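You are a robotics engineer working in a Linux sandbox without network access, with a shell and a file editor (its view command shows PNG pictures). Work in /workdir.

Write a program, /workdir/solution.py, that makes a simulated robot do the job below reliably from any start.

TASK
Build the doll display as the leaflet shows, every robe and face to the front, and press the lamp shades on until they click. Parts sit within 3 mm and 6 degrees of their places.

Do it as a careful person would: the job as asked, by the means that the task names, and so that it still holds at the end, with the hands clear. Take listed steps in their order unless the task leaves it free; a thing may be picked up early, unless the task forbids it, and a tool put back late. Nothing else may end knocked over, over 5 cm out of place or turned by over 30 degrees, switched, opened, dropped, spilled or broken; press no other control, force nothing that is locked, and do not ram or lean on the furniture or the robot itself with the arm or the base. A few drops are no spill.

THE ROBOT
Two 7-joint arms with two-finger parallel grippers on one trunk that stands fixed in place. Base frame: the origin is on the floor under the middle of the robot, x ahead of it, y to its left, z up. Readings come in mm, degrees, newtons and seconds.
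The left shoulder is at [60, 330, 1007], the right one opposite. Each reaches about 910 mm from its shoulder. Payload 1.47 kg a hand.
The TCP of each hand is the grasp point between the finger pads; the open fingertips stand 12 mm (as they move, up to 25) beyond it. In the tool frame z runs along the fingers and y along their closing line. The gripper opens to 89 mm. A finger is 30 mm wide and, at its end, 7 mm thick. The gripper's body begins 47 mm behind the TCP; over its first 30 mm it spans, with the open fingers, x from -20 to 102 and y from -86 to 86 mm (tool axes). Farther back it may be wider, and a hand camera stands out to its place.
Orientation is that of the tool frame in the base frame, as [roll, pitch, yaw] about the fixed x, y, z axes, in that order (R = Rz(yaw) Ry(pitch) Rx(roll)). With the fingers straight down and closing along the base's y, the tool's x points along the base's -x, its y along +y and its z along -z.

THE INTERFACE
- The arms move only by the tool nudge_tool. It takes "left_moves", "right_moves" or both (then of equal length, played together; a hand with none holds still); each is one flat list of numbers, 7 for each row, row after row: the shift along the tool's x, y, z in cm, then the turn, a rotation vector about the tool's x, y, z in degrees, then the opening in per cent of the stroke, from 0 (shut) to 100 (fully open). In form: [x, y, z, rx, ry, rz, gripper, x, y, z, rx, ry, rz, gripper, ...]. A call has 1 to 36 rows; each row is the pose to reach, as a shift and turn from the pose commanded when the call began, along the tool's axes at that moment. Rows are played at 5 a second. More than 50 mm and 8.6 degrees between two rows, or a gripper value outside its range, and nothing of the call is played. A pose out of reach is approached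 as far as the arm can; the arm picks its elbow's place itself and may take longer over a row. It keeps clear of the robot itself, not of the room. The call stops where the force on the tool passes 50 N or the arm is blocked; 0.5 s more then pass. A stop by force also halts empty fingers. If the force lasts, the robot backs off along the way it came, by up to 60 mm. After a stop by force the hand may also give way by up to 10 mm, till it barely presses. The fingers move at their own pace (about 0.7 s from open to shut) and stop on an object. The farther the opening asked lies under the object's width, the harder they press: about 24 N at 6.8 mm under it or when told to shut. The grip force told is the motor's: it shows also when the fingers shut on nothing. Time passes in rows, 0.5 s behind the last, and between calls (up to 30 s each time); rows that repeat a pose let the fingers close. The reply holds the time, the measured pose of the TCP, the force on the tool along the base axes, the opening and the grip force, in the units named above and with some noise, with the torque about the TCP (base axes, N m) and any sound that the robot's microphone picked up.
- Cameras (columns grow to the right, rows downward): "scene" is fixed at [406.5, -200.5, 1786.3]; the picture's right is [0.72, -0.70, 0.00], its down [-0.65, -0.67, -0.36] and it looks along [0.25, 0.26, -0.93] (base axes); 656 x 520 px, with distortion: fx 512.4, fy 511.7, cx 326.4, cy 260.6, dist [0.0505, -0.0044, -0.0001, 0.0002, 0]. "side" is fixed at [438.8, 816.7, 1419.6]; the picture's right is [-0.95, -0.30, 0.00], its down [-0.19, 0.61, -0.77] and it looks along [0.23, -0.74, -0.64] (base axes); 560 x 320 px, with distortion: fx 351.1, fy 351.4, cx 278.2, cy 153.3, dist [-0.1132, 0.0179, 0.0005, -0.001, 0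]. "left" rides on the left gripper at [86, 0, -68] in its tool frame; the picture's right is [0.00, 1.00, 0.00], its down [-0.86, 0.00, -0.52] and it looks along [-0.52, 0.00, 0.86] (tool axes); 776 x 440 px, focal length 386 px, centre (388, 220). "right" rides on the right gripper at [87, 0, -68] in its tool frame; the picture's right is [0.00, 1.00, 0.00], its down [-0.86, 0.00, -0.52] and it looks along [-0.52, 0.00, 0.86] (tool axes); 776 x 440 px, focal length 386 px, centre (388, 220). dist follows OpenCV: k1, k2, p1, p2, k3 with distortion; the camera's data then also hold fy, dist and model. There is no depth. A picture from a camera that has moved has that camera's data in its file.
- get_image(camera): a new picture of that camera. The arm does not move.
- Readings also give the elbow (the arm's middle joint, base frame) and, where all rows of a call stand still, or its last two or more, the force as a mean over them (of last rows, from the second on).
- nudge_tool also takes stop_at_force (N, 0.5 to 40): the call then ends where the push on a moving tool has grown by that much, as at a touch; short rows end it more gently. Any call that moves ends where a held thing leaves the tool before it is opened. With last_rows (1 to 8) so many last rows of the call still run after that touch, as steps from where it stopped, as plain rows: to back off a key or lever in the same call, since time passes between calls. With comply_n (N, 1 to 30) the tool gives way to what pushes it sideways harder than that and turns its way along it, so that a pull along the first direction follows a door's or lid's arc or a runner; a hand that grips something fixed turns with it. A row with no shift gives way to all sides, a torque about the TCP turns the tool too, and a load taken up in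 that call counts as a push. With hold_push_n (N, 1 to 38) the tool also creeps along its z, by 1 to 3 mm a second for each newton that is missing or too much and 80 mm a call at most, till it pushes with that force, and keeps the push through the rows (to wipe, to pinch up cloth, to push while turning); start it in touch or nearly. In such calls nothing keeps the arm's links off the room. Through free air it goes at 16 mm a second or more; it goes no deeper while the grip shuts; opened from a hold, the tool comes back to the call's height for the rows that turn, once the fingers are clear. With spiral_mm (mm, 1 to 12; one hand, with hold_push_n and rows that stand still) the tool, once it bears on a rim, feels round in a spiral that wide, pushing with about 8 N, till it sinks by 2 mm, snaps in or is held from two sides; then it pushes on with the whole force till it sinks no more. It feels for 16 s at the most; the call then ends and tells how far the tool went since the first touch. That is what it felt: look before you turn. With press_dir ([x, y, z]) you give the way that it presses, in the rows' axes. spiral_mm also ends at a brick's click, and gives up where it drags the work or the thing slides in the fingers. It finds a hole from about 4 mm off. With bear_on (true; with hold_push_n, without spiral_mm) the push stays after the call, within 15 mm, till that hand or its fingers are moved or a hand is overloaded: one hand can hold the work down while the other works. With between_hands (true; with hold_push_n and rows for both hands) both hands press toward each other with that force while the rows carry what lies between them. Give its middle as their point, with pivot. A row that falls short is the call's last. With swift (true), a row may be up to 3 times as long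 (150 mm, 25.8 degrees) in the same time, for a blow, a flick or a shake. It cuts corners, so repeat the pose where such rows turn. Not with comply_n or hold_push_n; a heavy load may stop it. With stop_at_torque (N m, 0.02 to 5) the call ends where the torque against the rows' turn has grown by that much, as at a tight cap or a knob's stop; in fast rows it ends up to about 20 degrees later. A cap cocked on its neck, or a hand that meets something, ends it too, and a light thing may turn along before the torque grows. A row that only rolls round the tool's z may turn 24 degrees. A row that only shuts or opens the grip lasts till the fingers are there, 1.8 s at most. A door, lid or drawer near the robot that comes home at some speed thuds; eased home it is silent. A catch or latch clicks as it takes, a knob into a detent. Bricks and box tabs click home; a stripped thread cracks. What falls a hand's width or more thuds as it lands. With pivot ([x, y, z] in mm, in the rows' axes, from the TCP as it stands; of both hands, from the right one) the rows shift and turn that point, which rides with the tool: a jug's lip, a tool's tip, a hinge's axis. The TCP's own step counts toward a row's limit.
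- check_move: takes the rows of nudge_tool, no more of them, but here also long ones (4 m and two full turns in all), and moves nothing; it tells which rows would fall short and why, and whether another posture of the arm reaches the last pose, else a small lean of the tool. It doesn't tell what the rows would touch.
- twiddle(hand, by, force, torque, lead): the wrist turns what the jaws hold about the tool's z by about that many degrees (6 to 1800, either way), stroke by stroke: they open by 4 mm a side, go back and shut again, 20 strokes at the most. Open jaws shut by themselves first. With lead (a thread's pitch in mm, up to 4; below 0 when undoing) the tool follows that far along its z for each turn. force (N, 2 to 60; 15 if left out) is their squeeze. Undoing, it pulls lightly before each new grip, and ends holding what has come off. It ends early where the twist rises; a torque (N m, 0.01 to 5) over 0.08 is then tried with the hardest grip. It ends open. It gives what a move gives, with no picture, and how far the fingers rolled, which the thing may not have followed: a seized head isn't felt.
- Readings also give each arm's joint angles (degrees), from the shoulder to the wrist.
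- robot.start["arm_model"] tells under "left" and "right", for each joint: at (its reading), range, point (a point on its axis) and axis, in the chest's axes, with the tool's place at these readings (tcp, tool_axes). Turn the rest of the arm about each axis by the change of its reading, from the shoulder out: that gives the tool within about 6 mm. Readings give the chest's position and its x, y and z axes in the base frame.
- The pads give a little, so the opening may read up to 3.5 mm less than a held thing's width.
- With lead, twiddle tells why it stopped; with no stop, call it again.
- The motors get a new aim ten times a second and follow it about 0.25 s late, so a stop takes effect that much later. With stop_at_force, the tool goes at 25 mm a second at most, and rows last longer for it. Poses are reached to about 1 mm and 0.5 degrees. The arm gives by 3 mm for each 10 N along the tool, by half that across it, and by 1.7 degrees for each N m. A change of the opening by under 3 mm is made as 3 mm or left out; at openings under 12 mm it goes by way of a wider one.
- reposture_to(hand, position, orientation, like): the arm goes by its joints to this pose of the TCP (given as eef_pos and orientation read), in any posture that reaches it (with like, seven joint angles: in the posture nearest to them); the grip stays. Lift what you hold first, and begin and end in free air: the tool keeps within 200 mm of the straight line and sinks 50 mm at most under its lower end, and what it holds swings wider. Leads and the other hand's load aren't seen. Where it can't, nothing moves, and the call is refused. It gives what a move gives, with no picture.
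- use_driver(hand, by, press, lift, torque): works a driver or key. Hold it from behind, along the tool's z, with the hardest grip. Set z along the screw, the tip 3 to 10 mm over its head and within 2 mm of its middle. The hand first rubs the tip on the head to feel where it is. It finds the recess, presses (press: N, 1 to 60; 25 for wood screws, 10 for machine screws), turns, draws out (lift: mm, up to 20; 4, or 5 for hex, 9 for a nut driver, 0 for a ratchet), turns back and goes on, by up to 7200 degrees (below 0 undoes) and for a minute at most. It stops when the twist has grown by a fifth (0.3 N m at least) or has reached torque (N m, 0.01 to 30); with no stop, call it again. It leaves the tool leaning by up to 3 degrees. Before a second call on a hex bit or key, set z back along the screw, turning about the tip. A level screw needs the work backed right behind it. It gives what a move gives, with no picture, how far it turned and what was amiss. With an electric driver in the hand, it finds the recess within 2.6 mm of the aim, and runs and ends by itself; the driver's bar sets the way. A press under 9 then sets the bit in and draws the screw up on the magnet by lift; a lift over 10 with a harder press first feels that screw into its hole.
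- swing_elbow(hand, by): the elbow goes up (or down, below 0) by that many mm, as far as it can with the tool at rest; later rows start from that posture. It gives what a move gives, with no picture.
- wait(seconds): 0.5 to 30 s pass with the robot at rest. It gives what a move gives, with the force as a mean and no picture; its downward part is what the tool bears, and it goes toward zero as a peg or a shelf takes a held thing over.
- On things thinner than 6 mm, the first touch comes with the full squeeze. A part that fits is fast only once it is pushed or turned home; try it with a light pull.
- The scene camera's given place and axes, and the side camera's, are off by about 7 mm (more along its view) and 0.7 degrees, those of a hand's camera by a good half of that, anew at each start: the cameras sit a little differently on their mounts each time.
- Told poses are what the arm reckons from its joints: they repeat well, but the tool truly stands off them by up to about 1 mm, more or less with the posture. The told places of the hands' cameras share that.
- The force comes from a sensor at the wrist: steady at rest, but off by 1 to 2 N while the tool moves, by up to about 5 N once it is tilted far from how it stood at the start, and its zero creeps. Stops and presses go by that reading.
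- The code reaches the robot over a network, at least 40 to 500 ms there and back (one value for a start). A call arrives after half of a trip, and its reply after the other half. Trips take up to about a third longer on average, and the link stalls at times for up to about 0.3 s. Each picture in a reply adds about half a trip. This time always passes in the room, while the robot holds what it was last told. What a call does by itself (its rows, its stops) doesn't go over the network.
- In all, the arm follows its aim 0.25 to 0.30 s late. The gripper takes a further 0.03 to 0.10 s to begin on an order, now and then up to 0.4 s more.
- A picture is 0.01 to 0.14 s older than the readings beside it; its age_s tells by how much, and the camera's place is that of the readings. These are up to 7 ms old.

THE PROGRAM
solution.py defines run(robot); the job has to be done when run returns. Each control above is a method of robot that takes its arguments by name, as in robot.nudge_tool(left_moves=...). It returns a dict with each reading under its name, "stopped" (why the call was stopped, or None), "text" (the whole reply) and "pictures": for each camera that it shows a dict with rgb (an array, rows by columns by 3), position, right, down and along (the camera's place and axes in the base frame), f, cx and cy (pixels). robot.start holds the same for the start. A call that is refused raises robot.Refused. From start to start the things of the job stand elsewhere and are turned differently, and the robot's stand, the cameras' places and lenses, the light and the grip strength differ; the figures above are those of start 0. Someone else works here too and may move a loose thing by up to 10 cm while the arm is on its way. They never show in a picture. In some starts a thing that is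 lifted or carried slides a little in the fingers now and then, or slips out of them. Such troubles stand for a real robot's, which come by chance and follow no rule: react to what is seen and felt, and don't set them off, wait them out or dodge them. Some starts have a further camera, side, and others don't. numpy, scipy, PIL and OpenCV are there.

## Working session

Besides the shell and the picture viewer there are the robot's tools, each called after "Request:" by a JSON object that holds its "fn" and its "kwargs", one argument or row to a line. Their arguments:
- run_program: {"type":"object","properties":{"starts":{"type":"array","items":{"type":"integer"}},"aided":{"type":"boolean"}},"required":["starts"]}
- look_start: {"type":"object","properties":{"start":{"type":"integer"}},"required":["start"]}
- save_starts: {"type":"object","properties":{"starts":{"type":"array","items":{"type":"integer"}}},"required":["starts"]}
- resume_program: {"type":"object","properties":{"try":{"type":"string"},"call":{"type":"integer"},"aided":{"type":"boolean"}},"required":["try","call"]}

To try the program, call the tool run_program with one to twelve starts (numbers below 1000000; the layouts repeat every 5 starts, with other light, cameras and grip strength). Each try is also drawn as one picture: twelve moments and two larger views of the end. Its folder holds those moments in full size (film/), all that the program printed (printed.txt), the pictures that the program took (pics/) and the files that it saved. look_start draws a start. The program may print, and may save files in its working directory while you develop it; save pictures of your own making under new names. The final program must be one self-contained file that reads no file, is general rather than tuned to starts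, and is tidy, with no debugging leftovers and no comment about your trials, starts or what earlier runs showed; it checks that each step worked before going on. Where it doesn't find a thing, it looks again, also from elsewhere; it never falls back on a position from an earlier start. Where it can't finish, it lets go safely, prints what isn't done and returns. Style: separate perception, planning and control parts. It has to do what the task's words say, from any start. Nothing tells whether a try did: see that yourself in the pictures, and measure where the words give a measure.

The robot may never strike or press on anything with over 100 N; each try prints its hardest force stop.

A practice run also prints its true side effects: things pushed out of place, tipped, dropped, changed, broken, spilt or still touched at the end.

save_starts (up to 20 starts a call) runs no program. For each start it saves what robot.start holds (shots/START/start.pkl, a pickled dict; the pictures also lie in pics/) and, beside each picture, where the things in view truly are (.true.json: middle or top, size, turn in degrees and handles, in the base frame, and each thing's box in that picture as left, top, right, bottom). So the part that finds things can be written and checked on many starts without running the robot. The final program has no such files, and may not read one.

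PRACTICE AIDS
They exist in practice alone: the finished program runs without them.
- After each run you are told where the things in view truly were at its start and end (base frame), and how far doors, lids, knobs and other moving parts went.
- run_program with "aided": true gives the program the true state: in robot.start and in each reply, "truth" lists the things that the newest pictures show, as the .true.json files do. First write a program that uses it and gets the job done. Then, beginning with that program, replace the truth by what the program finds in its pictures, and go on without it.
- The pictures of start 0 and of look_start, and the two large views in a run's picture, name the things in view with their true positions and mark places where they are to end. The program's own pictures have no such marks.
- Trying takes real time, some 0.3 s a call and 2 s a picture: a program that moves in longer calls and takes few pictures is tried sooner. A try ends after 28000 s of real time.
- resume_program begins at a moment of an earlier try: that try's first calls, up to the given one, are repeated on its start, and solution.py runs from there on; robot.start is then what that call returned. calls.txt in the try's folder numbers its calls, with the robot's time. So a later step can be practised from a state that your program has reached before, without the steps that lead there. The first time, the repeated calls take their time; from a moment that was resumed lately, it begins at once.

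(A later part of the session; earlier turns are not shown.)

View /workdir/runs/002_start0/film.png

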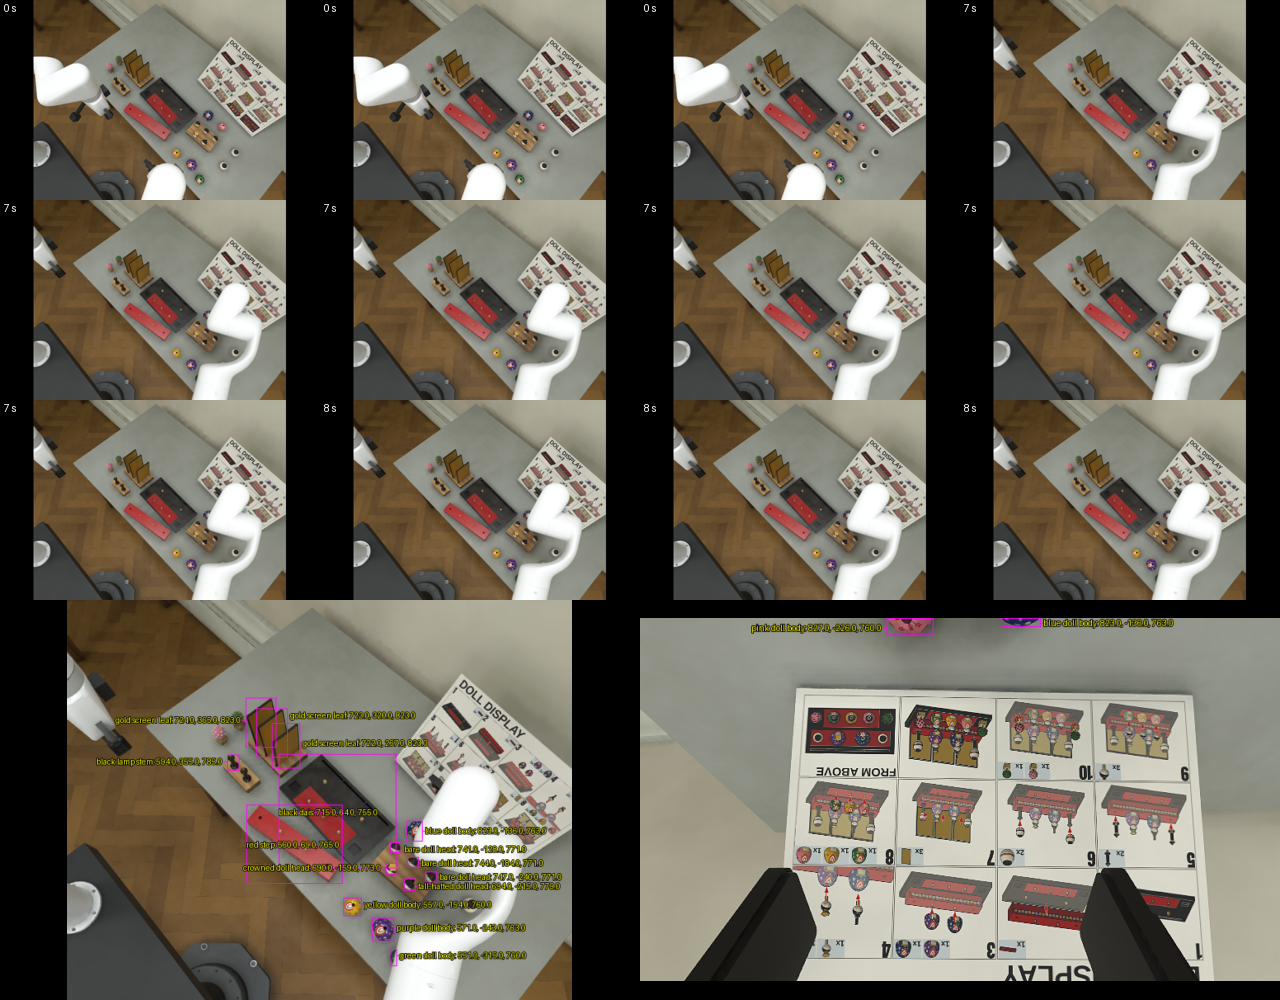

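```bash
cd /workdir; cat > dev/base.py <<'E'
import numpy as np, cv2, pickle, os, time
from scipy.spatial.transform import Rotation as Rot

def rpy(o): return Rot.from_euler('xyz', o, degrees=True).as_matrix()
def Rz(a): return Rot.from_euler('z', a, degrees=True).as_matrix()
def down(yaw=0., pitch=0.):
    return Rz(yaw) @ Rot.from_euler('y', -pitch, degrees=True).as_matrix() @ np.diag([-1., 1, -1])
def top(yaw=0., pitch=0.):
    return Rz(yaw) @ Rot.from_euler('y', -pitch, degrees=True).as_matrix() @ np.diag([1., -1, -1])

class Arm:
    def __init__(s, robot, name):
        s.r, s.n = robot, name
        s.take(robot.start); s.grip = 100
    def take(s, rep):
        s.rep = rep
        s.p = np.array(rep[s.n + '_eef_pos']); s.R = rpy(rep[s.n + '_orientation'])
        s.f = np.array(rep[s.n + '_contact_force']); s.w = rep[s.n + '_width']
    def rows(s, p, R, grip, step=40., turn=8.):
        d = s.R.T @ (np.array(p, float) - s.p)
        rv = Rot.from_matrix(s.R.T @ R).as_rotvec(degrees=True)
        n = int(max(1, np.ceil(np.linalg.norm(d) / step), np.ceil(np.linalg.norm(rv) / turn)))
        return [list(d * k / n / 10) + list(rv * k / n) + [grip] for k in range(1, n + 1)]
    def go(s, p, R=None, grip=None, step=40., hold=0, **kw):
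        R = s.R if R is None else R
        if grip is not None: s.grip = grip
        while True:
            rows = s.rows(p, R, s.grip, step)
            rows += [rows[-1]] * hold
            rep = s.r.nudge_tool(**{s.n + '_moves': [float(v) for r in rows[:36] for v in r]}, **kw)
            s.take(rep)
            if len(rows) <= 36 or rep['stopped']: break
        if rep['stopped']: print('STOP', rep['stopped'])
        e = np.linalg.norm(s.p - p)
        if e > 2: print('short', s.n, np.round(p), s.p, s.rep[s.n + '_joint angles'])
        return rep
    def flip(s, p):
        sg = 1 if s.n == 'left' else -1
        s.go(p, down(sg * 90)); s.go(p, top())
    def look(s, tag=None):
        rep = s.r.get_image(camera=s.n)
        pic = rep['pictures'][s.n]
        if tag:
            pickle.dump(dict(pic=pic, p=s.p, R=s.R, w=s.w, truth=rep.get('truth')), open(f'{tag}.pkl', 'wb'))
            cv2.imwrite(f'{tag}.png', pic['rgb'][..., ::-1])
        return pic
    def cam_at(s, target, dist, R):
        c = np.array(target) - R @ np.array([-0.518, 0, 0.8554]) * dist
        return c - R @ np.array([86.5, 0, -68]), R
E
cat > dev/e1.py <<'E'
def run(robot):
    R_ = Arm(robot, 'right'); L_ = Arm(robot, 'left')
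    L_.go([450,330,1050]); R_.go([450,-330,1050])
    L_.flip([450,330,1050]); R_.flip([450,-330,1050])
    print(R_.rep['text'])
    # hand seen from the other hand
    L_.go([520,130,1000])
    R_.go([520,-150,1000], top(90,100)); R_.look('hand0')
    L_.go([520,130,1000], top(-90,0)); R_.look('hand1')
    L_.go([520,130,1000], top(-90,0), grip=30, hold=4); R_.look('hand2')
    L_.go([520,130,1000], top(0,0)); R_.look('hand3'); L_.look('hand3l')
    R_.go([520,-250,1000], top(0,60))
    L_.go([450,400,1100], top(0,30), grip=100)
    for i,(tg,dist) in enumerate([([1030,-90,900],230),([1010,-300,900],220),([950,-300,800],190),([965,-90,800],210)]):
        p,R=R_.cam_at(tg,dist,top(-3,72))
        R_.go(p, R)
        print(i, p, R_.p, R_.rep['right_orientation'], R_.rep['right_joint angles'])
        R_.look(f'leaf{i}')
    R_.go([700,-250,980], top(0,40))
    V=[([720,-190,780],200,top(5,31)),([720,-190,780],170,top(5,65)),([570,-243,770],170,top(5,31)),([570,-243,770],160,top(5,70)),([690,-390,760],200,top(0,31)),([690,-390,760],170,top(0,65)),([680,0,760],240,top(20,45))]
    for i,(tg,dist,R) in enumerate(V):
        p,R=R_.cam_at(tg,dist,R)
        R_.go(p, R)
        print(i, p, R_.p, R_.rep['right_orientation'], R_.rep['right_joint angles'])
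        R_.look(f'r{i}')
    R_.go([500,-400,1050], top(0,30))
    V=[([690,80,760],260,top(-15,35)),([570,80,770],240,top(-15,60)),([594,330,780],220,top(0,31)),([594,330,780],200,top(0,70)),([680,470,780],200,top(10,70)),([720,320,850],240,top(-20,55)),([720,320,850],240,top(30,45))]
    for i,(tg,dist,R) in enumerate(V):
        p,R=L_.cam_at(tg,dist,R)
        L_.go([L_.p[0],L_.p[1],max(L_.p[2],960)])
        L_.go([p[0],p[1],max(p[2],960)],R)
        L_.go(p, R)
        print(i, p, L_.p, L_.rep['left_orientation'], L_.rep['left_joint angles'])
        L_.look(f'l{i}')
E
cat dev/base.py dev/e1.py > solution.py
```

```text
(no output)
```

Request:
{"fn": "run_program", "kwargs": {
  "starts": [0],
  "aided": true
}}

```text
start 0: the program ran to its end; ended at 113 s after 70 calls; force stops 0; side effects: none; picture: runs/003_start0/film.png
truly, at the start (base frame, mm): black dais middle [715.0, 64.0, 755.0], turned -92.0 degrees; red step middle [560.0, 69.0, 765.0], turned -80.0 degrees; gold screen leaf middle [724.0, 365.0, 823.0], turned -2.0 degrees; gold screen leaf middle [723.0, 320.0, 823.0], turned -2.0 degrees; gold screen leaf middle [722.0, 267.0, 823.0], turned -2.0 degrees; blue doll body middle [823.0, -136.0, 763.0], turned -93.0 degrees; tall-hatted doll head middle [694.0, -215.0, 779.0], turned -94.0 degrees; purple doll body middle [571.0, -243.0, 763.0], turned -109.0 degrees; crowned doll head middle [690.0, -159.0, 773.0], turned -76.0 degrees; pink doll body middle [827.0, -226.0, 760.0], turned -59.0 degrees; bare doll head middle [747.0, -240.0, 771.0], turned -103.0 degrees; yellow doll body middle [557.0, -154.0, 760.0], turned -117.0 degrees; bare doll head middle [741.0, -128.0, 771.0], turned -67.0 degrees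; green doll body middle [551.0, -315.0, 760.0], turned -94.0 degrees; bare doll head middle [744.0, -184.0, 771.0], turned -85.0 degrees; black lamp stem middle [594.0, 355.0, 785.0], turned -90.0 degrees
truly, at the end (base frame, mm): black dais middle [715.0, 64.0, 755.0], turned -92.0 degrees; red step middle [560.0, 69.0, 765.0], turned -80.0 degrees; gold screen leaf middle [724.0, 365.0, 823.0], turned -2.0 degrees; gold screen leaf middle [723.0, 320.0, 823.0], turned -2.0 degrees; gold screen leaf middle [722.0, 267.0, 823.0], turned -2.0 degrees; blue doll body middle [823.0, -136.0, 763.0], turned -93.0 degrees; tall-hatted doll head middle [694.0, -215.0, 779.0], turned -94.0 degrees; purple doll body middle [571.0, -243.0, 763.0], turned -109.0 degrees; crowned doll head middle [690.0, -159.0, 773.0], turned -76.0 degrees; pink doll body middle [827.0, -226.0, 760.0], turned -59.0 degrees; bare doll head middle [747.0, -240.0, 771.0], turned -103.0 degrees; yellow doll body middle [557.0, -154.0, 760.0], turned -117.0 degrees; bare doll head middle [741.0, -128.0, 771.0], turned -67.0 degrees; green doll body middle [551.0, -315.0, 760.0], turned -94.0 degrees; bare doll head middle [744.0, -184.0, 771.0], turned -85.0 degrees; black lamp stem middle [594.0, 355.0, 785.0], turned -90.0 degrees
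4.3  965.8] [14.4, 58.0, -17.8, 72.5, 8.1, -20.4, 8.8]
1 [ 904.32504868 -294.46181048  963.25614646] [ 905.2 -294.3  965.8] [178.9, -72.4, -2.1] [14.4, 58.0, -17.8, 72.5, 8.1, -20.4, 8.8]
2 [ 863.90207046 -295.48779871  840.54673408] [ 864.1 -295.   840.9] [-179.8, -72.3, -3.2] [15.8, 67.0, -18.0, 80.1, 9.3, -36.0, 11.9]
3 [865.85072261 -84.80380655 855.68634233] [864.9 -84.6 854.6] [-179.2, -71.6, -3.4] [49.5, 87.4, -56.5, 59.5, 58.9, -8.5, 9.9]
0 [ 681.71368359 -193.34961865  877.16395644] [ 682.3 -193.3  877.5] [-179.9, -30.9, 4.9] [49.0, 28.5, -36.0, 113.8, 35.2, 14.5, -16.2]
1 [ 650.7592367  -196.05778184  814.13210074] [ 650.2 -195.5  813.4] [-179.9, -64.6, 5.2] [1.2, 46.1, 20.2, 129.1, 17.3, -61.6, -17.4]
2 [ 531.61060456 -246.3586369   837.16363748] [ 530.4 -245.8  837. ] [-179.8, -31.2, 4.8] [47.1, 8.4, -25.4, 146.1, 57.1, -6.5, -40.4]
3 [ 504.3018507  -248.74784328  790.15118786] [ 505.  -249.3  789.4] [179.7, -69.7, 5.2] [57.5, 63.1, -37.2, 154.2, 14.5, -85.7, 42.4]
4 [ 651.56743608 -390.          857.16395644] [ 651.3 -390.5  858.7] [-180.0, -31.2, -0.2] [21.7, 39.5, -48.3, 97.0, -115.0, -37.8, 120.6]
5 [ 620.49474823 -390.          794.13210074] [ 620.4 -389.4  794.1] [-179.5, -64.9, 0.0] [28.3, 59.3, -43.9, 134.3, -14.1, -73.8, 38.6]
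short right [614. -24. 884.] [615.5 -25.  881.8] [58.4, 26.4, -33.7, 124.8, -20.0, -12.8, 35.0]
6 [613.90187619 -24.05774961 883.82571109] [615.5 -25.  881.8] [179.6, -45.2, 19.9] [58.4, 26.4, -33.7, 124.8, -20.0, -12.8, 35.0]
short left [643.  93. 914.] [643.3  93.7 916. ] [19.3, 17.0, 1.5, 119.1, -24.1, 9.5, 28.4]
0 [642.57714655  92.70691528 914.11526495] [643.3  93.7 916. ] [-180.0, -35.3, -14.7] [19.3, 17.0, 1.5, 119.1, -24.1, 9.5, 28.4]
1 [473.41531494 105.87978836 871.40108077] [473.8 105.5 872.6] [-179.7, -60.2, -15.4] [48.5, -2.6, -16.7, 149.4, -148.9, 29.8, 160.0]
2 [555.63641793 330.         897.16416907] [556.9 330.5 897.9] [179.8, -31.0, 0.2] [53.5, -3.8, -55.8, 145.9, -14.8, 5.4, 11.3]
3 [502.9850291  330.         831.32418019] [503.6 330.7 831.1] [180.0, -70.4, 0.1] [-26.8, 46.2, 25.6, 159.0, -1.5, -90.9, -19.9]
4 [590.36775102 454.19541616 831.32418019] [590.4 453.8 831.3] [-179.9, -70.2, 10.1] [-36.3, 44.4, 22.0, 142.7, -4.2, -73.1, -16.5]
5 [634.70068197 351.04641276 959.73008072] [635.1 349.7 959.9] [179.9, -54.9, -20.2] [-69.4, 23.6, 52.4, 126.3, -82.0, -18.5, 41.7]
6 [659.08363959 284.82992292 973.82571109] [658.7 284.3 973.6] [-179.9, -45.1, 29.9] [87.0, 56.3, -86.6, 119.5, 55.6, 26.6, 7.2]
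```

```bash
cd /workdir; cat > dev/mont.py <<'E'
import sys,cv2,numpy as np
out,cols=sys.argv[1],int(sys.argv[2])
sc=float(sys.argv[3])
ims=[cv2.imread(f) for f in sys.argv[4:]]
h,w=max(i.shape[0] for i in ims),max(i.shape[1] for i in ims)
ims=[cv2.copyMakeBorder(i,0,h-i.shape[0],0,w-i.shape[1],0) for i in ims]
while len(ims)%cols: ims.append(np.zeros_like(ims[0]))
m=np.vstack([np.hstack(ims[i:i+cols]) for i in range(0,len(ims),cols)])
cv2.imwrite(out,cv2.resize(m,None,fx=sc,fy=sc,interpolation=cv2.INTER_CUBIC if sc>1 else cv2.INTER_AREA))
E
cd runs/003_start0; python3 ../../dev/mont.py /tmp/a.png 2 1 hand[0-3].png; python3 ../../dev/mont.py /tmp/b.png 2 1.25 leaf?.png; head -32 printed.txt | cut -c1-200; cat pics/*right.json | head -c 600
```

```text
time: 15.9
left_eef_pos: [450.4, 329.9, 1050.4]
left_orientation: [179.9, 0.1, -0.2]
left_contact_force: [0.3, -0.2, 0.2]
left_wrist_torque: [0.02, 0.03, 0.0]
left_width: 88.8
left_finger_force: 0.0
left_joint angles: [5.1, -17.3, -4.4, 120.8, -1.3, 76.5, 1.0]
left_elbow: [24.0, 337.0, 1302.1]
right_eef_pos: [449.9, -330.5, 1049.9]
right_orientation: [179.9, -0.4, 0.0]
right_contact_force: [-0.1, -0.1, -0.4]
right_wrist_torque: [0.01, -0.01, 0.01]
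right_width: 88.8
right_finger_force: 0.0
right_joint angles: [34.6, -20.7, -29.2, 121.2, -10.3, 76.9, 9.4]
right_elbow: [25.0, -386.1, 1297.0]
right joints allow a turn about the tool's z of: [170.0, -240.0]
chest position: [0.3, -0.2, 1007.1]
chest axes: [[1.0, 0.0, 0.0], [0.0, 1.0, 0.0], [0.0, 0.0, 1.0]]
short right [918. -84. 971.] [918.3 -85.5 969. ] [37.3, 81.3, -60.2, 41.9, 27.5, 7.2, 35.2]
0 [917.79937475 -84.1198144  970.82595058] [918.3 -85.5 969. ] [-179.8, -71.6, -3.5] [37.3, 81.3, -60.2, 41.9, 27.5, 7.2, 35.2]
short right [ 904. -294.  963.] [ 905.2 -294.3  965.8] [14.4, 58.0, -17.8, 72.5, 8.1, -20.4, 8.8]
1 [ 904.32504868 -294.46181048  963.25614646] [ 905.2 -294.3  965.8] [178.9, -72.4, -2.1] [14.4, 58.0, -17.8, 72.5, 8.1, -20.4, 8.8]
2 [ 863.90207046 -295.48779871  840.54673408] [ 864.1 -295.   840.9] [-179.8, -72.3, -3.2] [15.8, 67.0, -18.0, 80.1, 9.3, -36.0, 11.9]
3 [865.85072261 -84.80380655 855.68634233] [864.9 -84.6 854.6] [-179.2, -71.6, -3.4] [49.5, 87.4, -56.5, 59.5, 58.9, -8.5, 9.9]
0 [ 681.71368359 -193.34961865  877.16395644] [ 682.3 -193.3  877.5] [-179.9, -30.9, 4.9] [49.0, 28.5, -36.0, 113.8, 35.2, 14.5, -16.2]
1 [ 650.7592367  -196.05778184  814.13210074] [ 650.2 -195.5  813.4] [-179.9, -64.6, 5.2] [1.2, 46.1, 20.2, 129.1, 17.3, -61.6, -17.4]
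2 [ 531.61060456 -246.3586369   837.16363748] [ 530.4 -245.8  837. ] [-179.8, -31.2, 4.8] [47.1, 8.4, -25.4, 146.1, 57.1, -6.5, -40.4]
3 [ 504.3018507  -248.74784328  790.15118786] [ 505.  -249.3  789.4] [179.7, -69.7, 5.2] [57.5, 63.1, -37.2, 154.2, 14.5, -85.7, 42.4]
4 [ 651.56743608 -390.          857.16395644] [ 651.3 -390.5  858.7] [-180.0, -31.2, -0.2] [21.7, 39.5, -48.3, 97.0, -115.0, -37.8, 120.6]
5 [ 620.49474823 -390.          794.13210074] [ 620.4 -389.4  794.1] [-179.5, -64.9, 0.0] [28.3, 59.3, -43.9, 134.3, -14.1, -73.8, 38.6]
{"position": [329.9, -203.5, 1153.0], "right": [0.0011, 1.0, 0.0004], "down": [0.8554, -0.0011, 0.518], "along": [0.518, -0.0002, -0.8554], "f": 386.1, "cx": 388.0, "cy": 220.0, "age_s": 0.037}{"position": [520.6, -231.1, 1073.2], "right": [1.0, 0.0001, -0.0005], "down": [-0.0004, -0.3589, -0.9334], "along": [-0.0004, 0.9334, -0.3589], "f": 386.1, "cx": 388.0, "cy": 220.0, "age_s": 0.049}{"position": [520.6, -231.0, 1073.2], "right": [1.0, -0.0005, -0.0012], "down": [-0.0013, -0.3596, -0.9331], "along": [0.0, 0.9331, -0.3596], "f": 386.1, "cx": 388.0, "cy": 220.0, "age_s": 0.035}{"position": [
```

View /tmp/a.png

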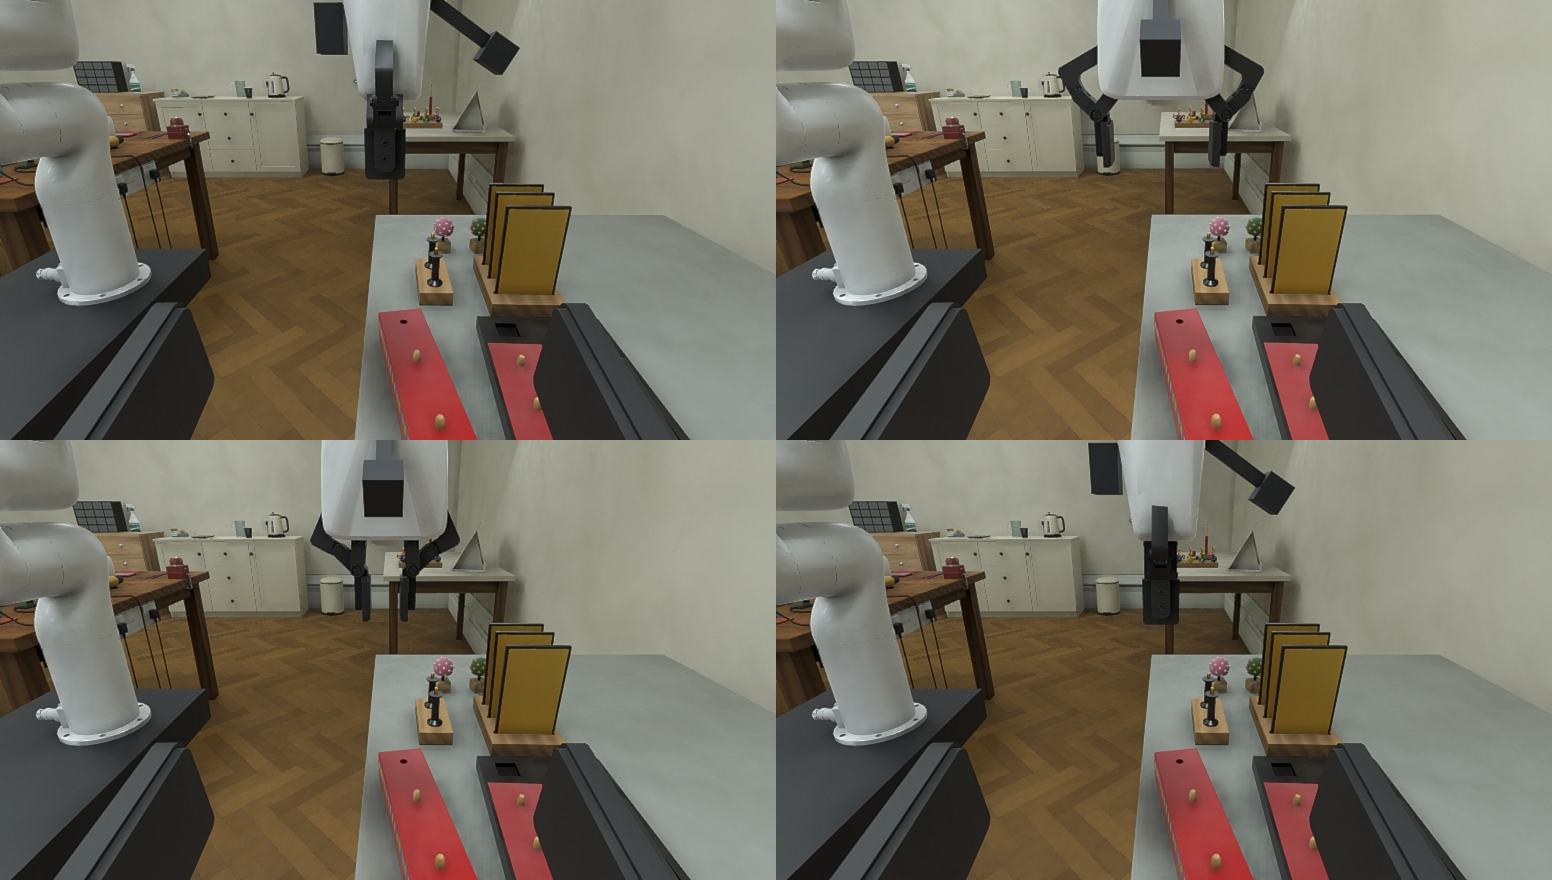

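View /tmp/b.png

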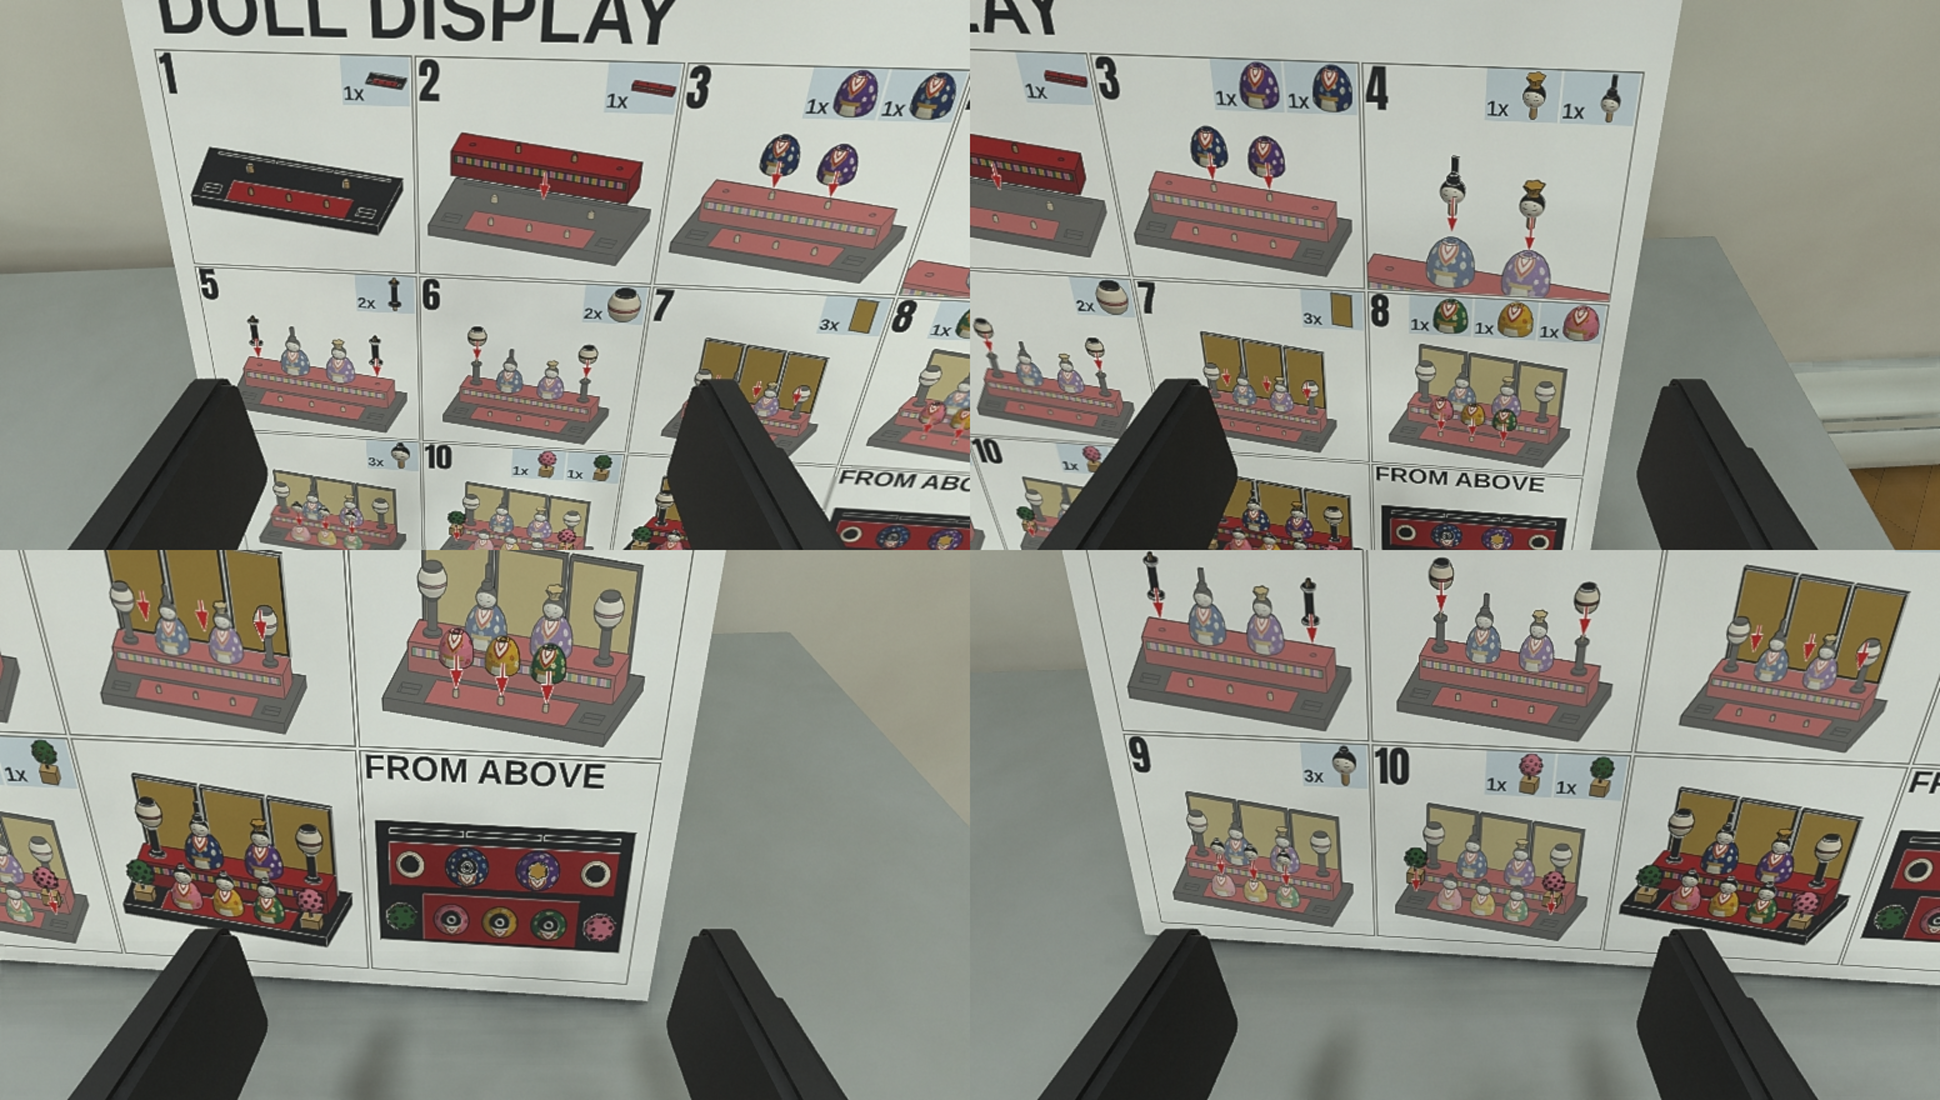

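```bash
cd /workdir/runs/003_start0; python3 ../../dev/mont.py /tmp/a.png 2 1.2 r[0-5].png; python3 ../../dev/mont.py /tmp/b.png 2 1.2 l[0-5].png
```

```text
(no output)
```

View /tmp/a.png

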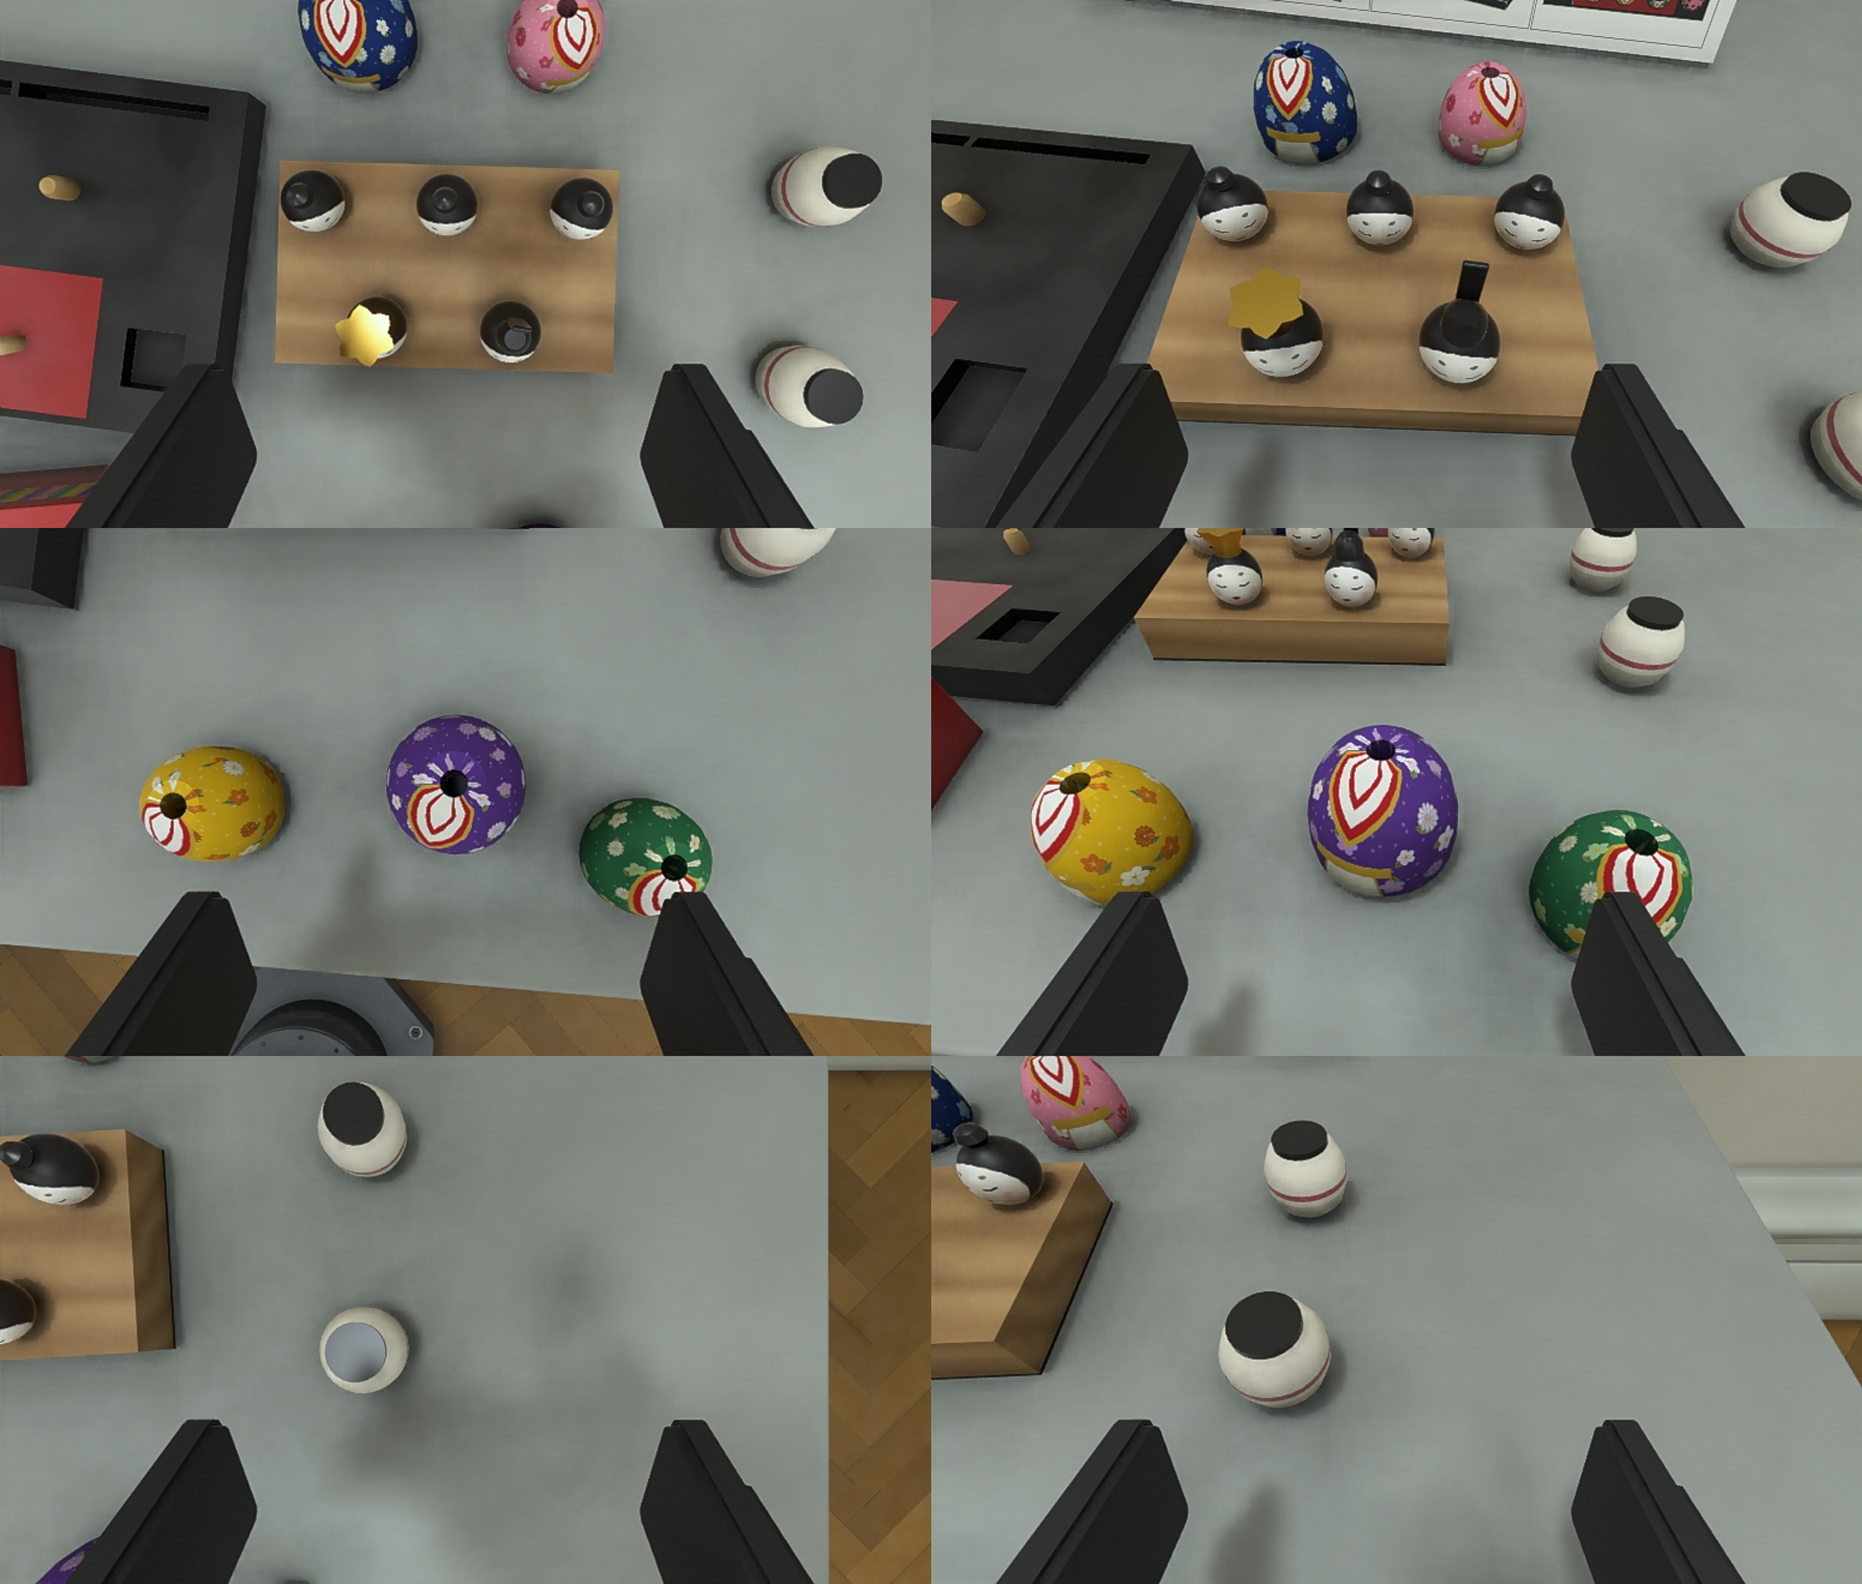

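View /tmp/b.png

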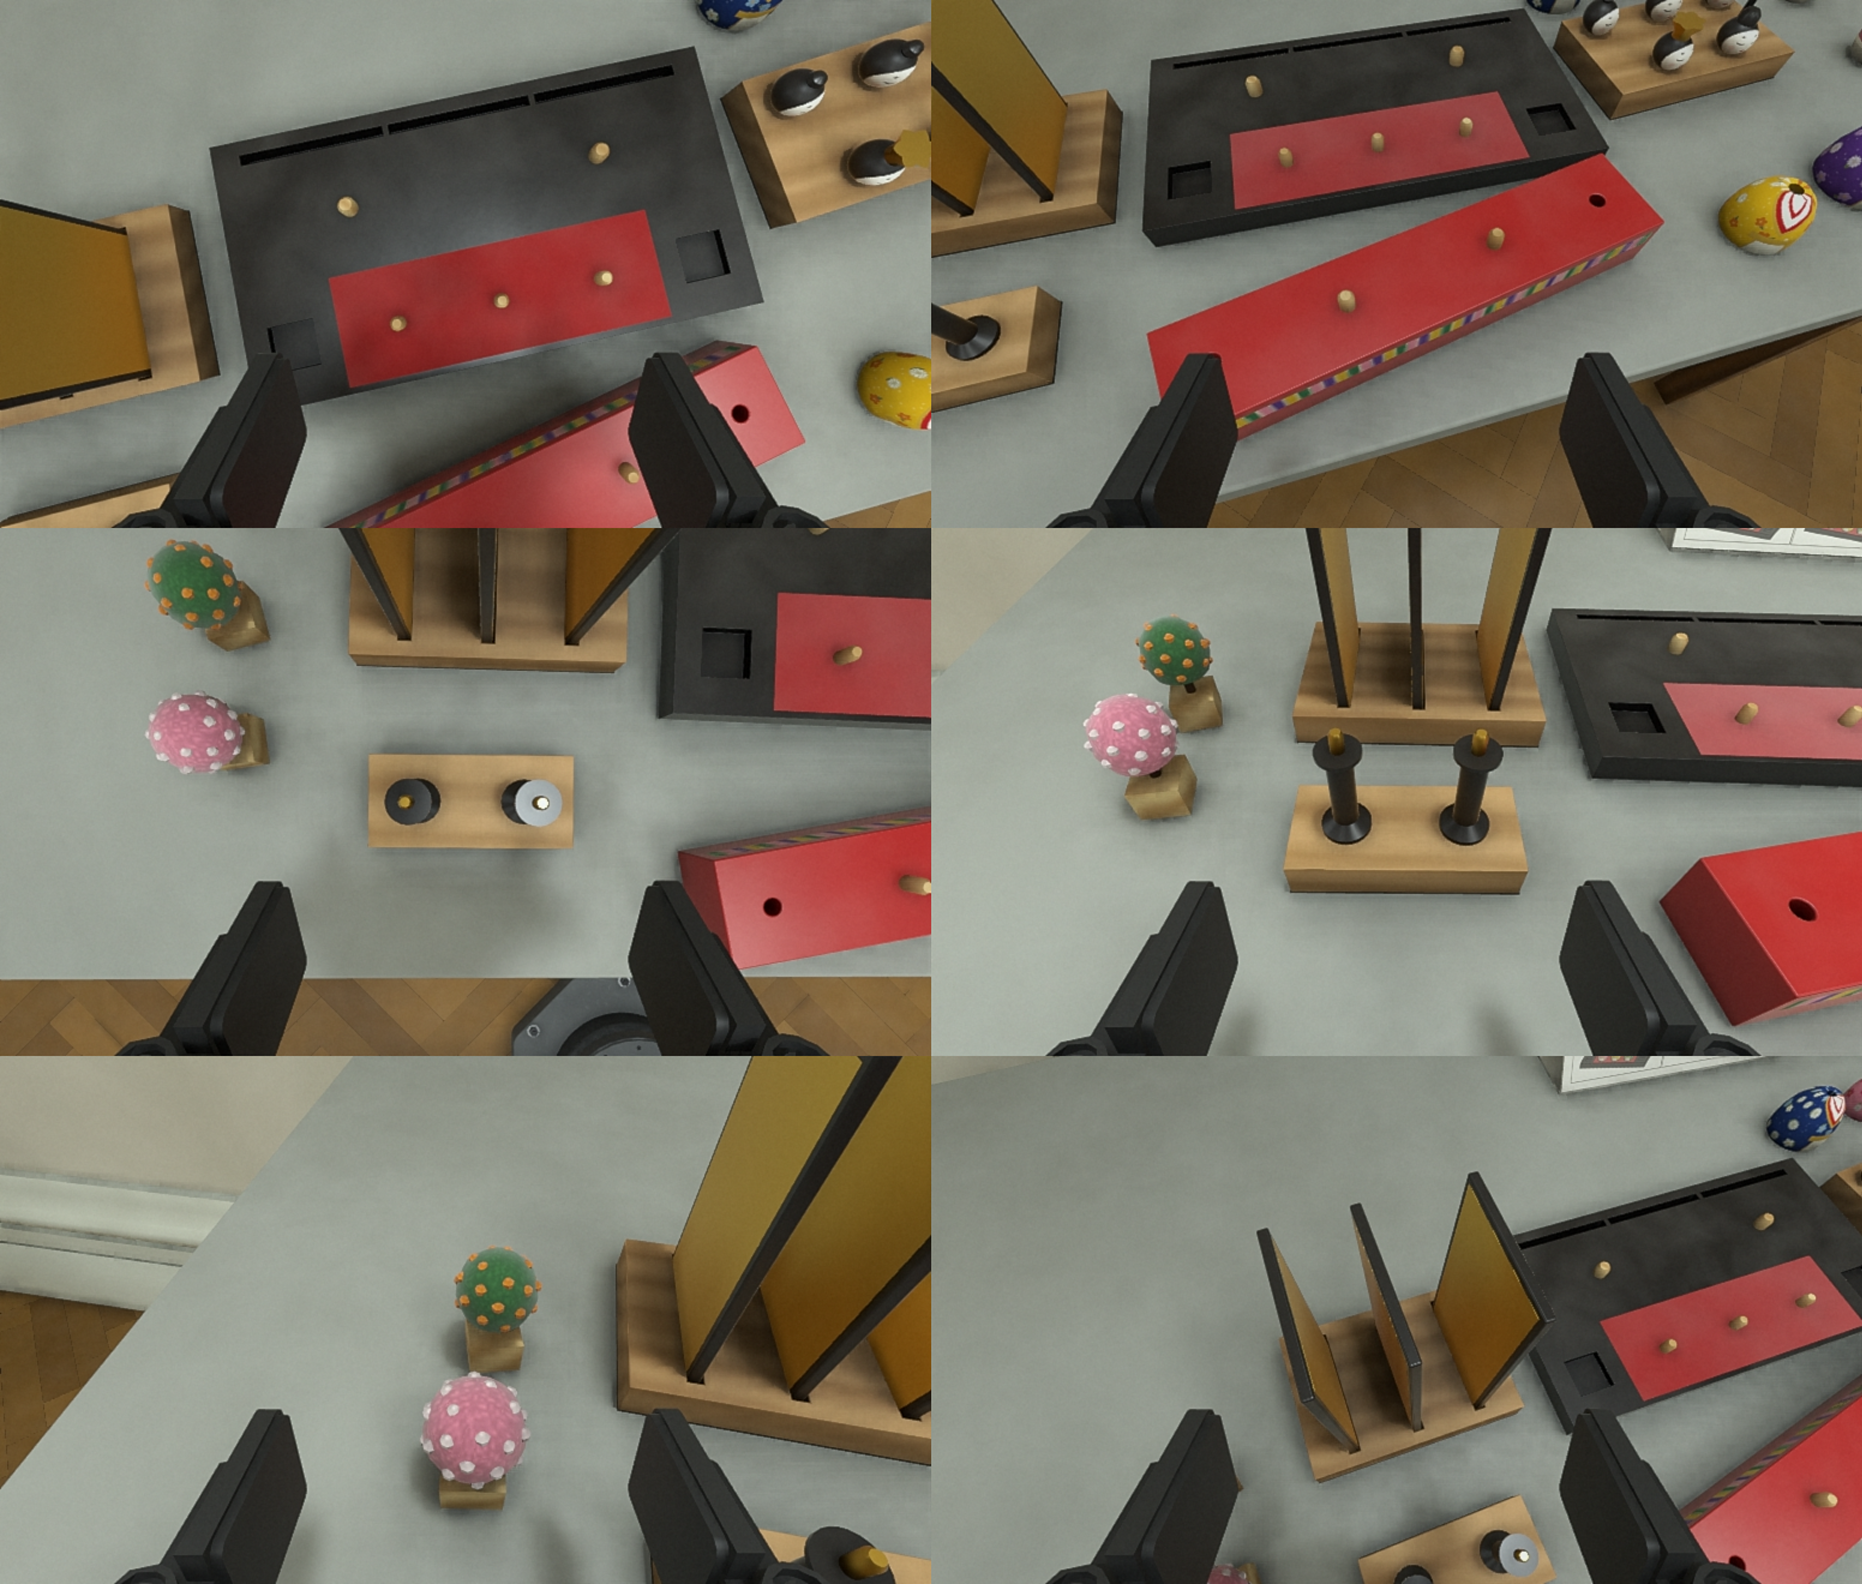

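```bash
cd /workdir
python3 - <<'E'
import cv2,numpy as np
rows=[]
for i in range(0,8):
    rows.append(np.hstack([cv2.imread(f'shots/{i}/pics/000_{c}.png')[270:] for c in('left','right')]))
m=np.vstack(rows)
m=(255*(m/255.)**0.6).astype(np.uint8)
cv2.imwrite('/tmp/a.png',m)
a=cv2.imread('runs/003_start0/hand3l.png'); b=cv2.imread('runs/003_start0/l4.png')
a=cv2.resize(b[270:,60:330],None,fx=4,fy=4,interpolation=cv2.INTER_CUBIC)
h=cv2.imread('runs/003_start0/hand1.png')[0:190,260:510]; h2=cv2.imread('runs/003_start0/hand0.png')[0:190,290:540]
h=cv2.resize(np.hstack([h,h2]),None,fx=3.6,fy=3.6,interpolation=cv2.INTER_CUBIC)
a=cv2.copyMakeBorder(a,0,0,0,h.shape[1]-a.shape[1],0)
cv2.imwrite('/tmp/b.png',(255*(np.vstack([a,h])/255.)**0.6).astype(np.uint8))
E
```

```text
(no output)
```

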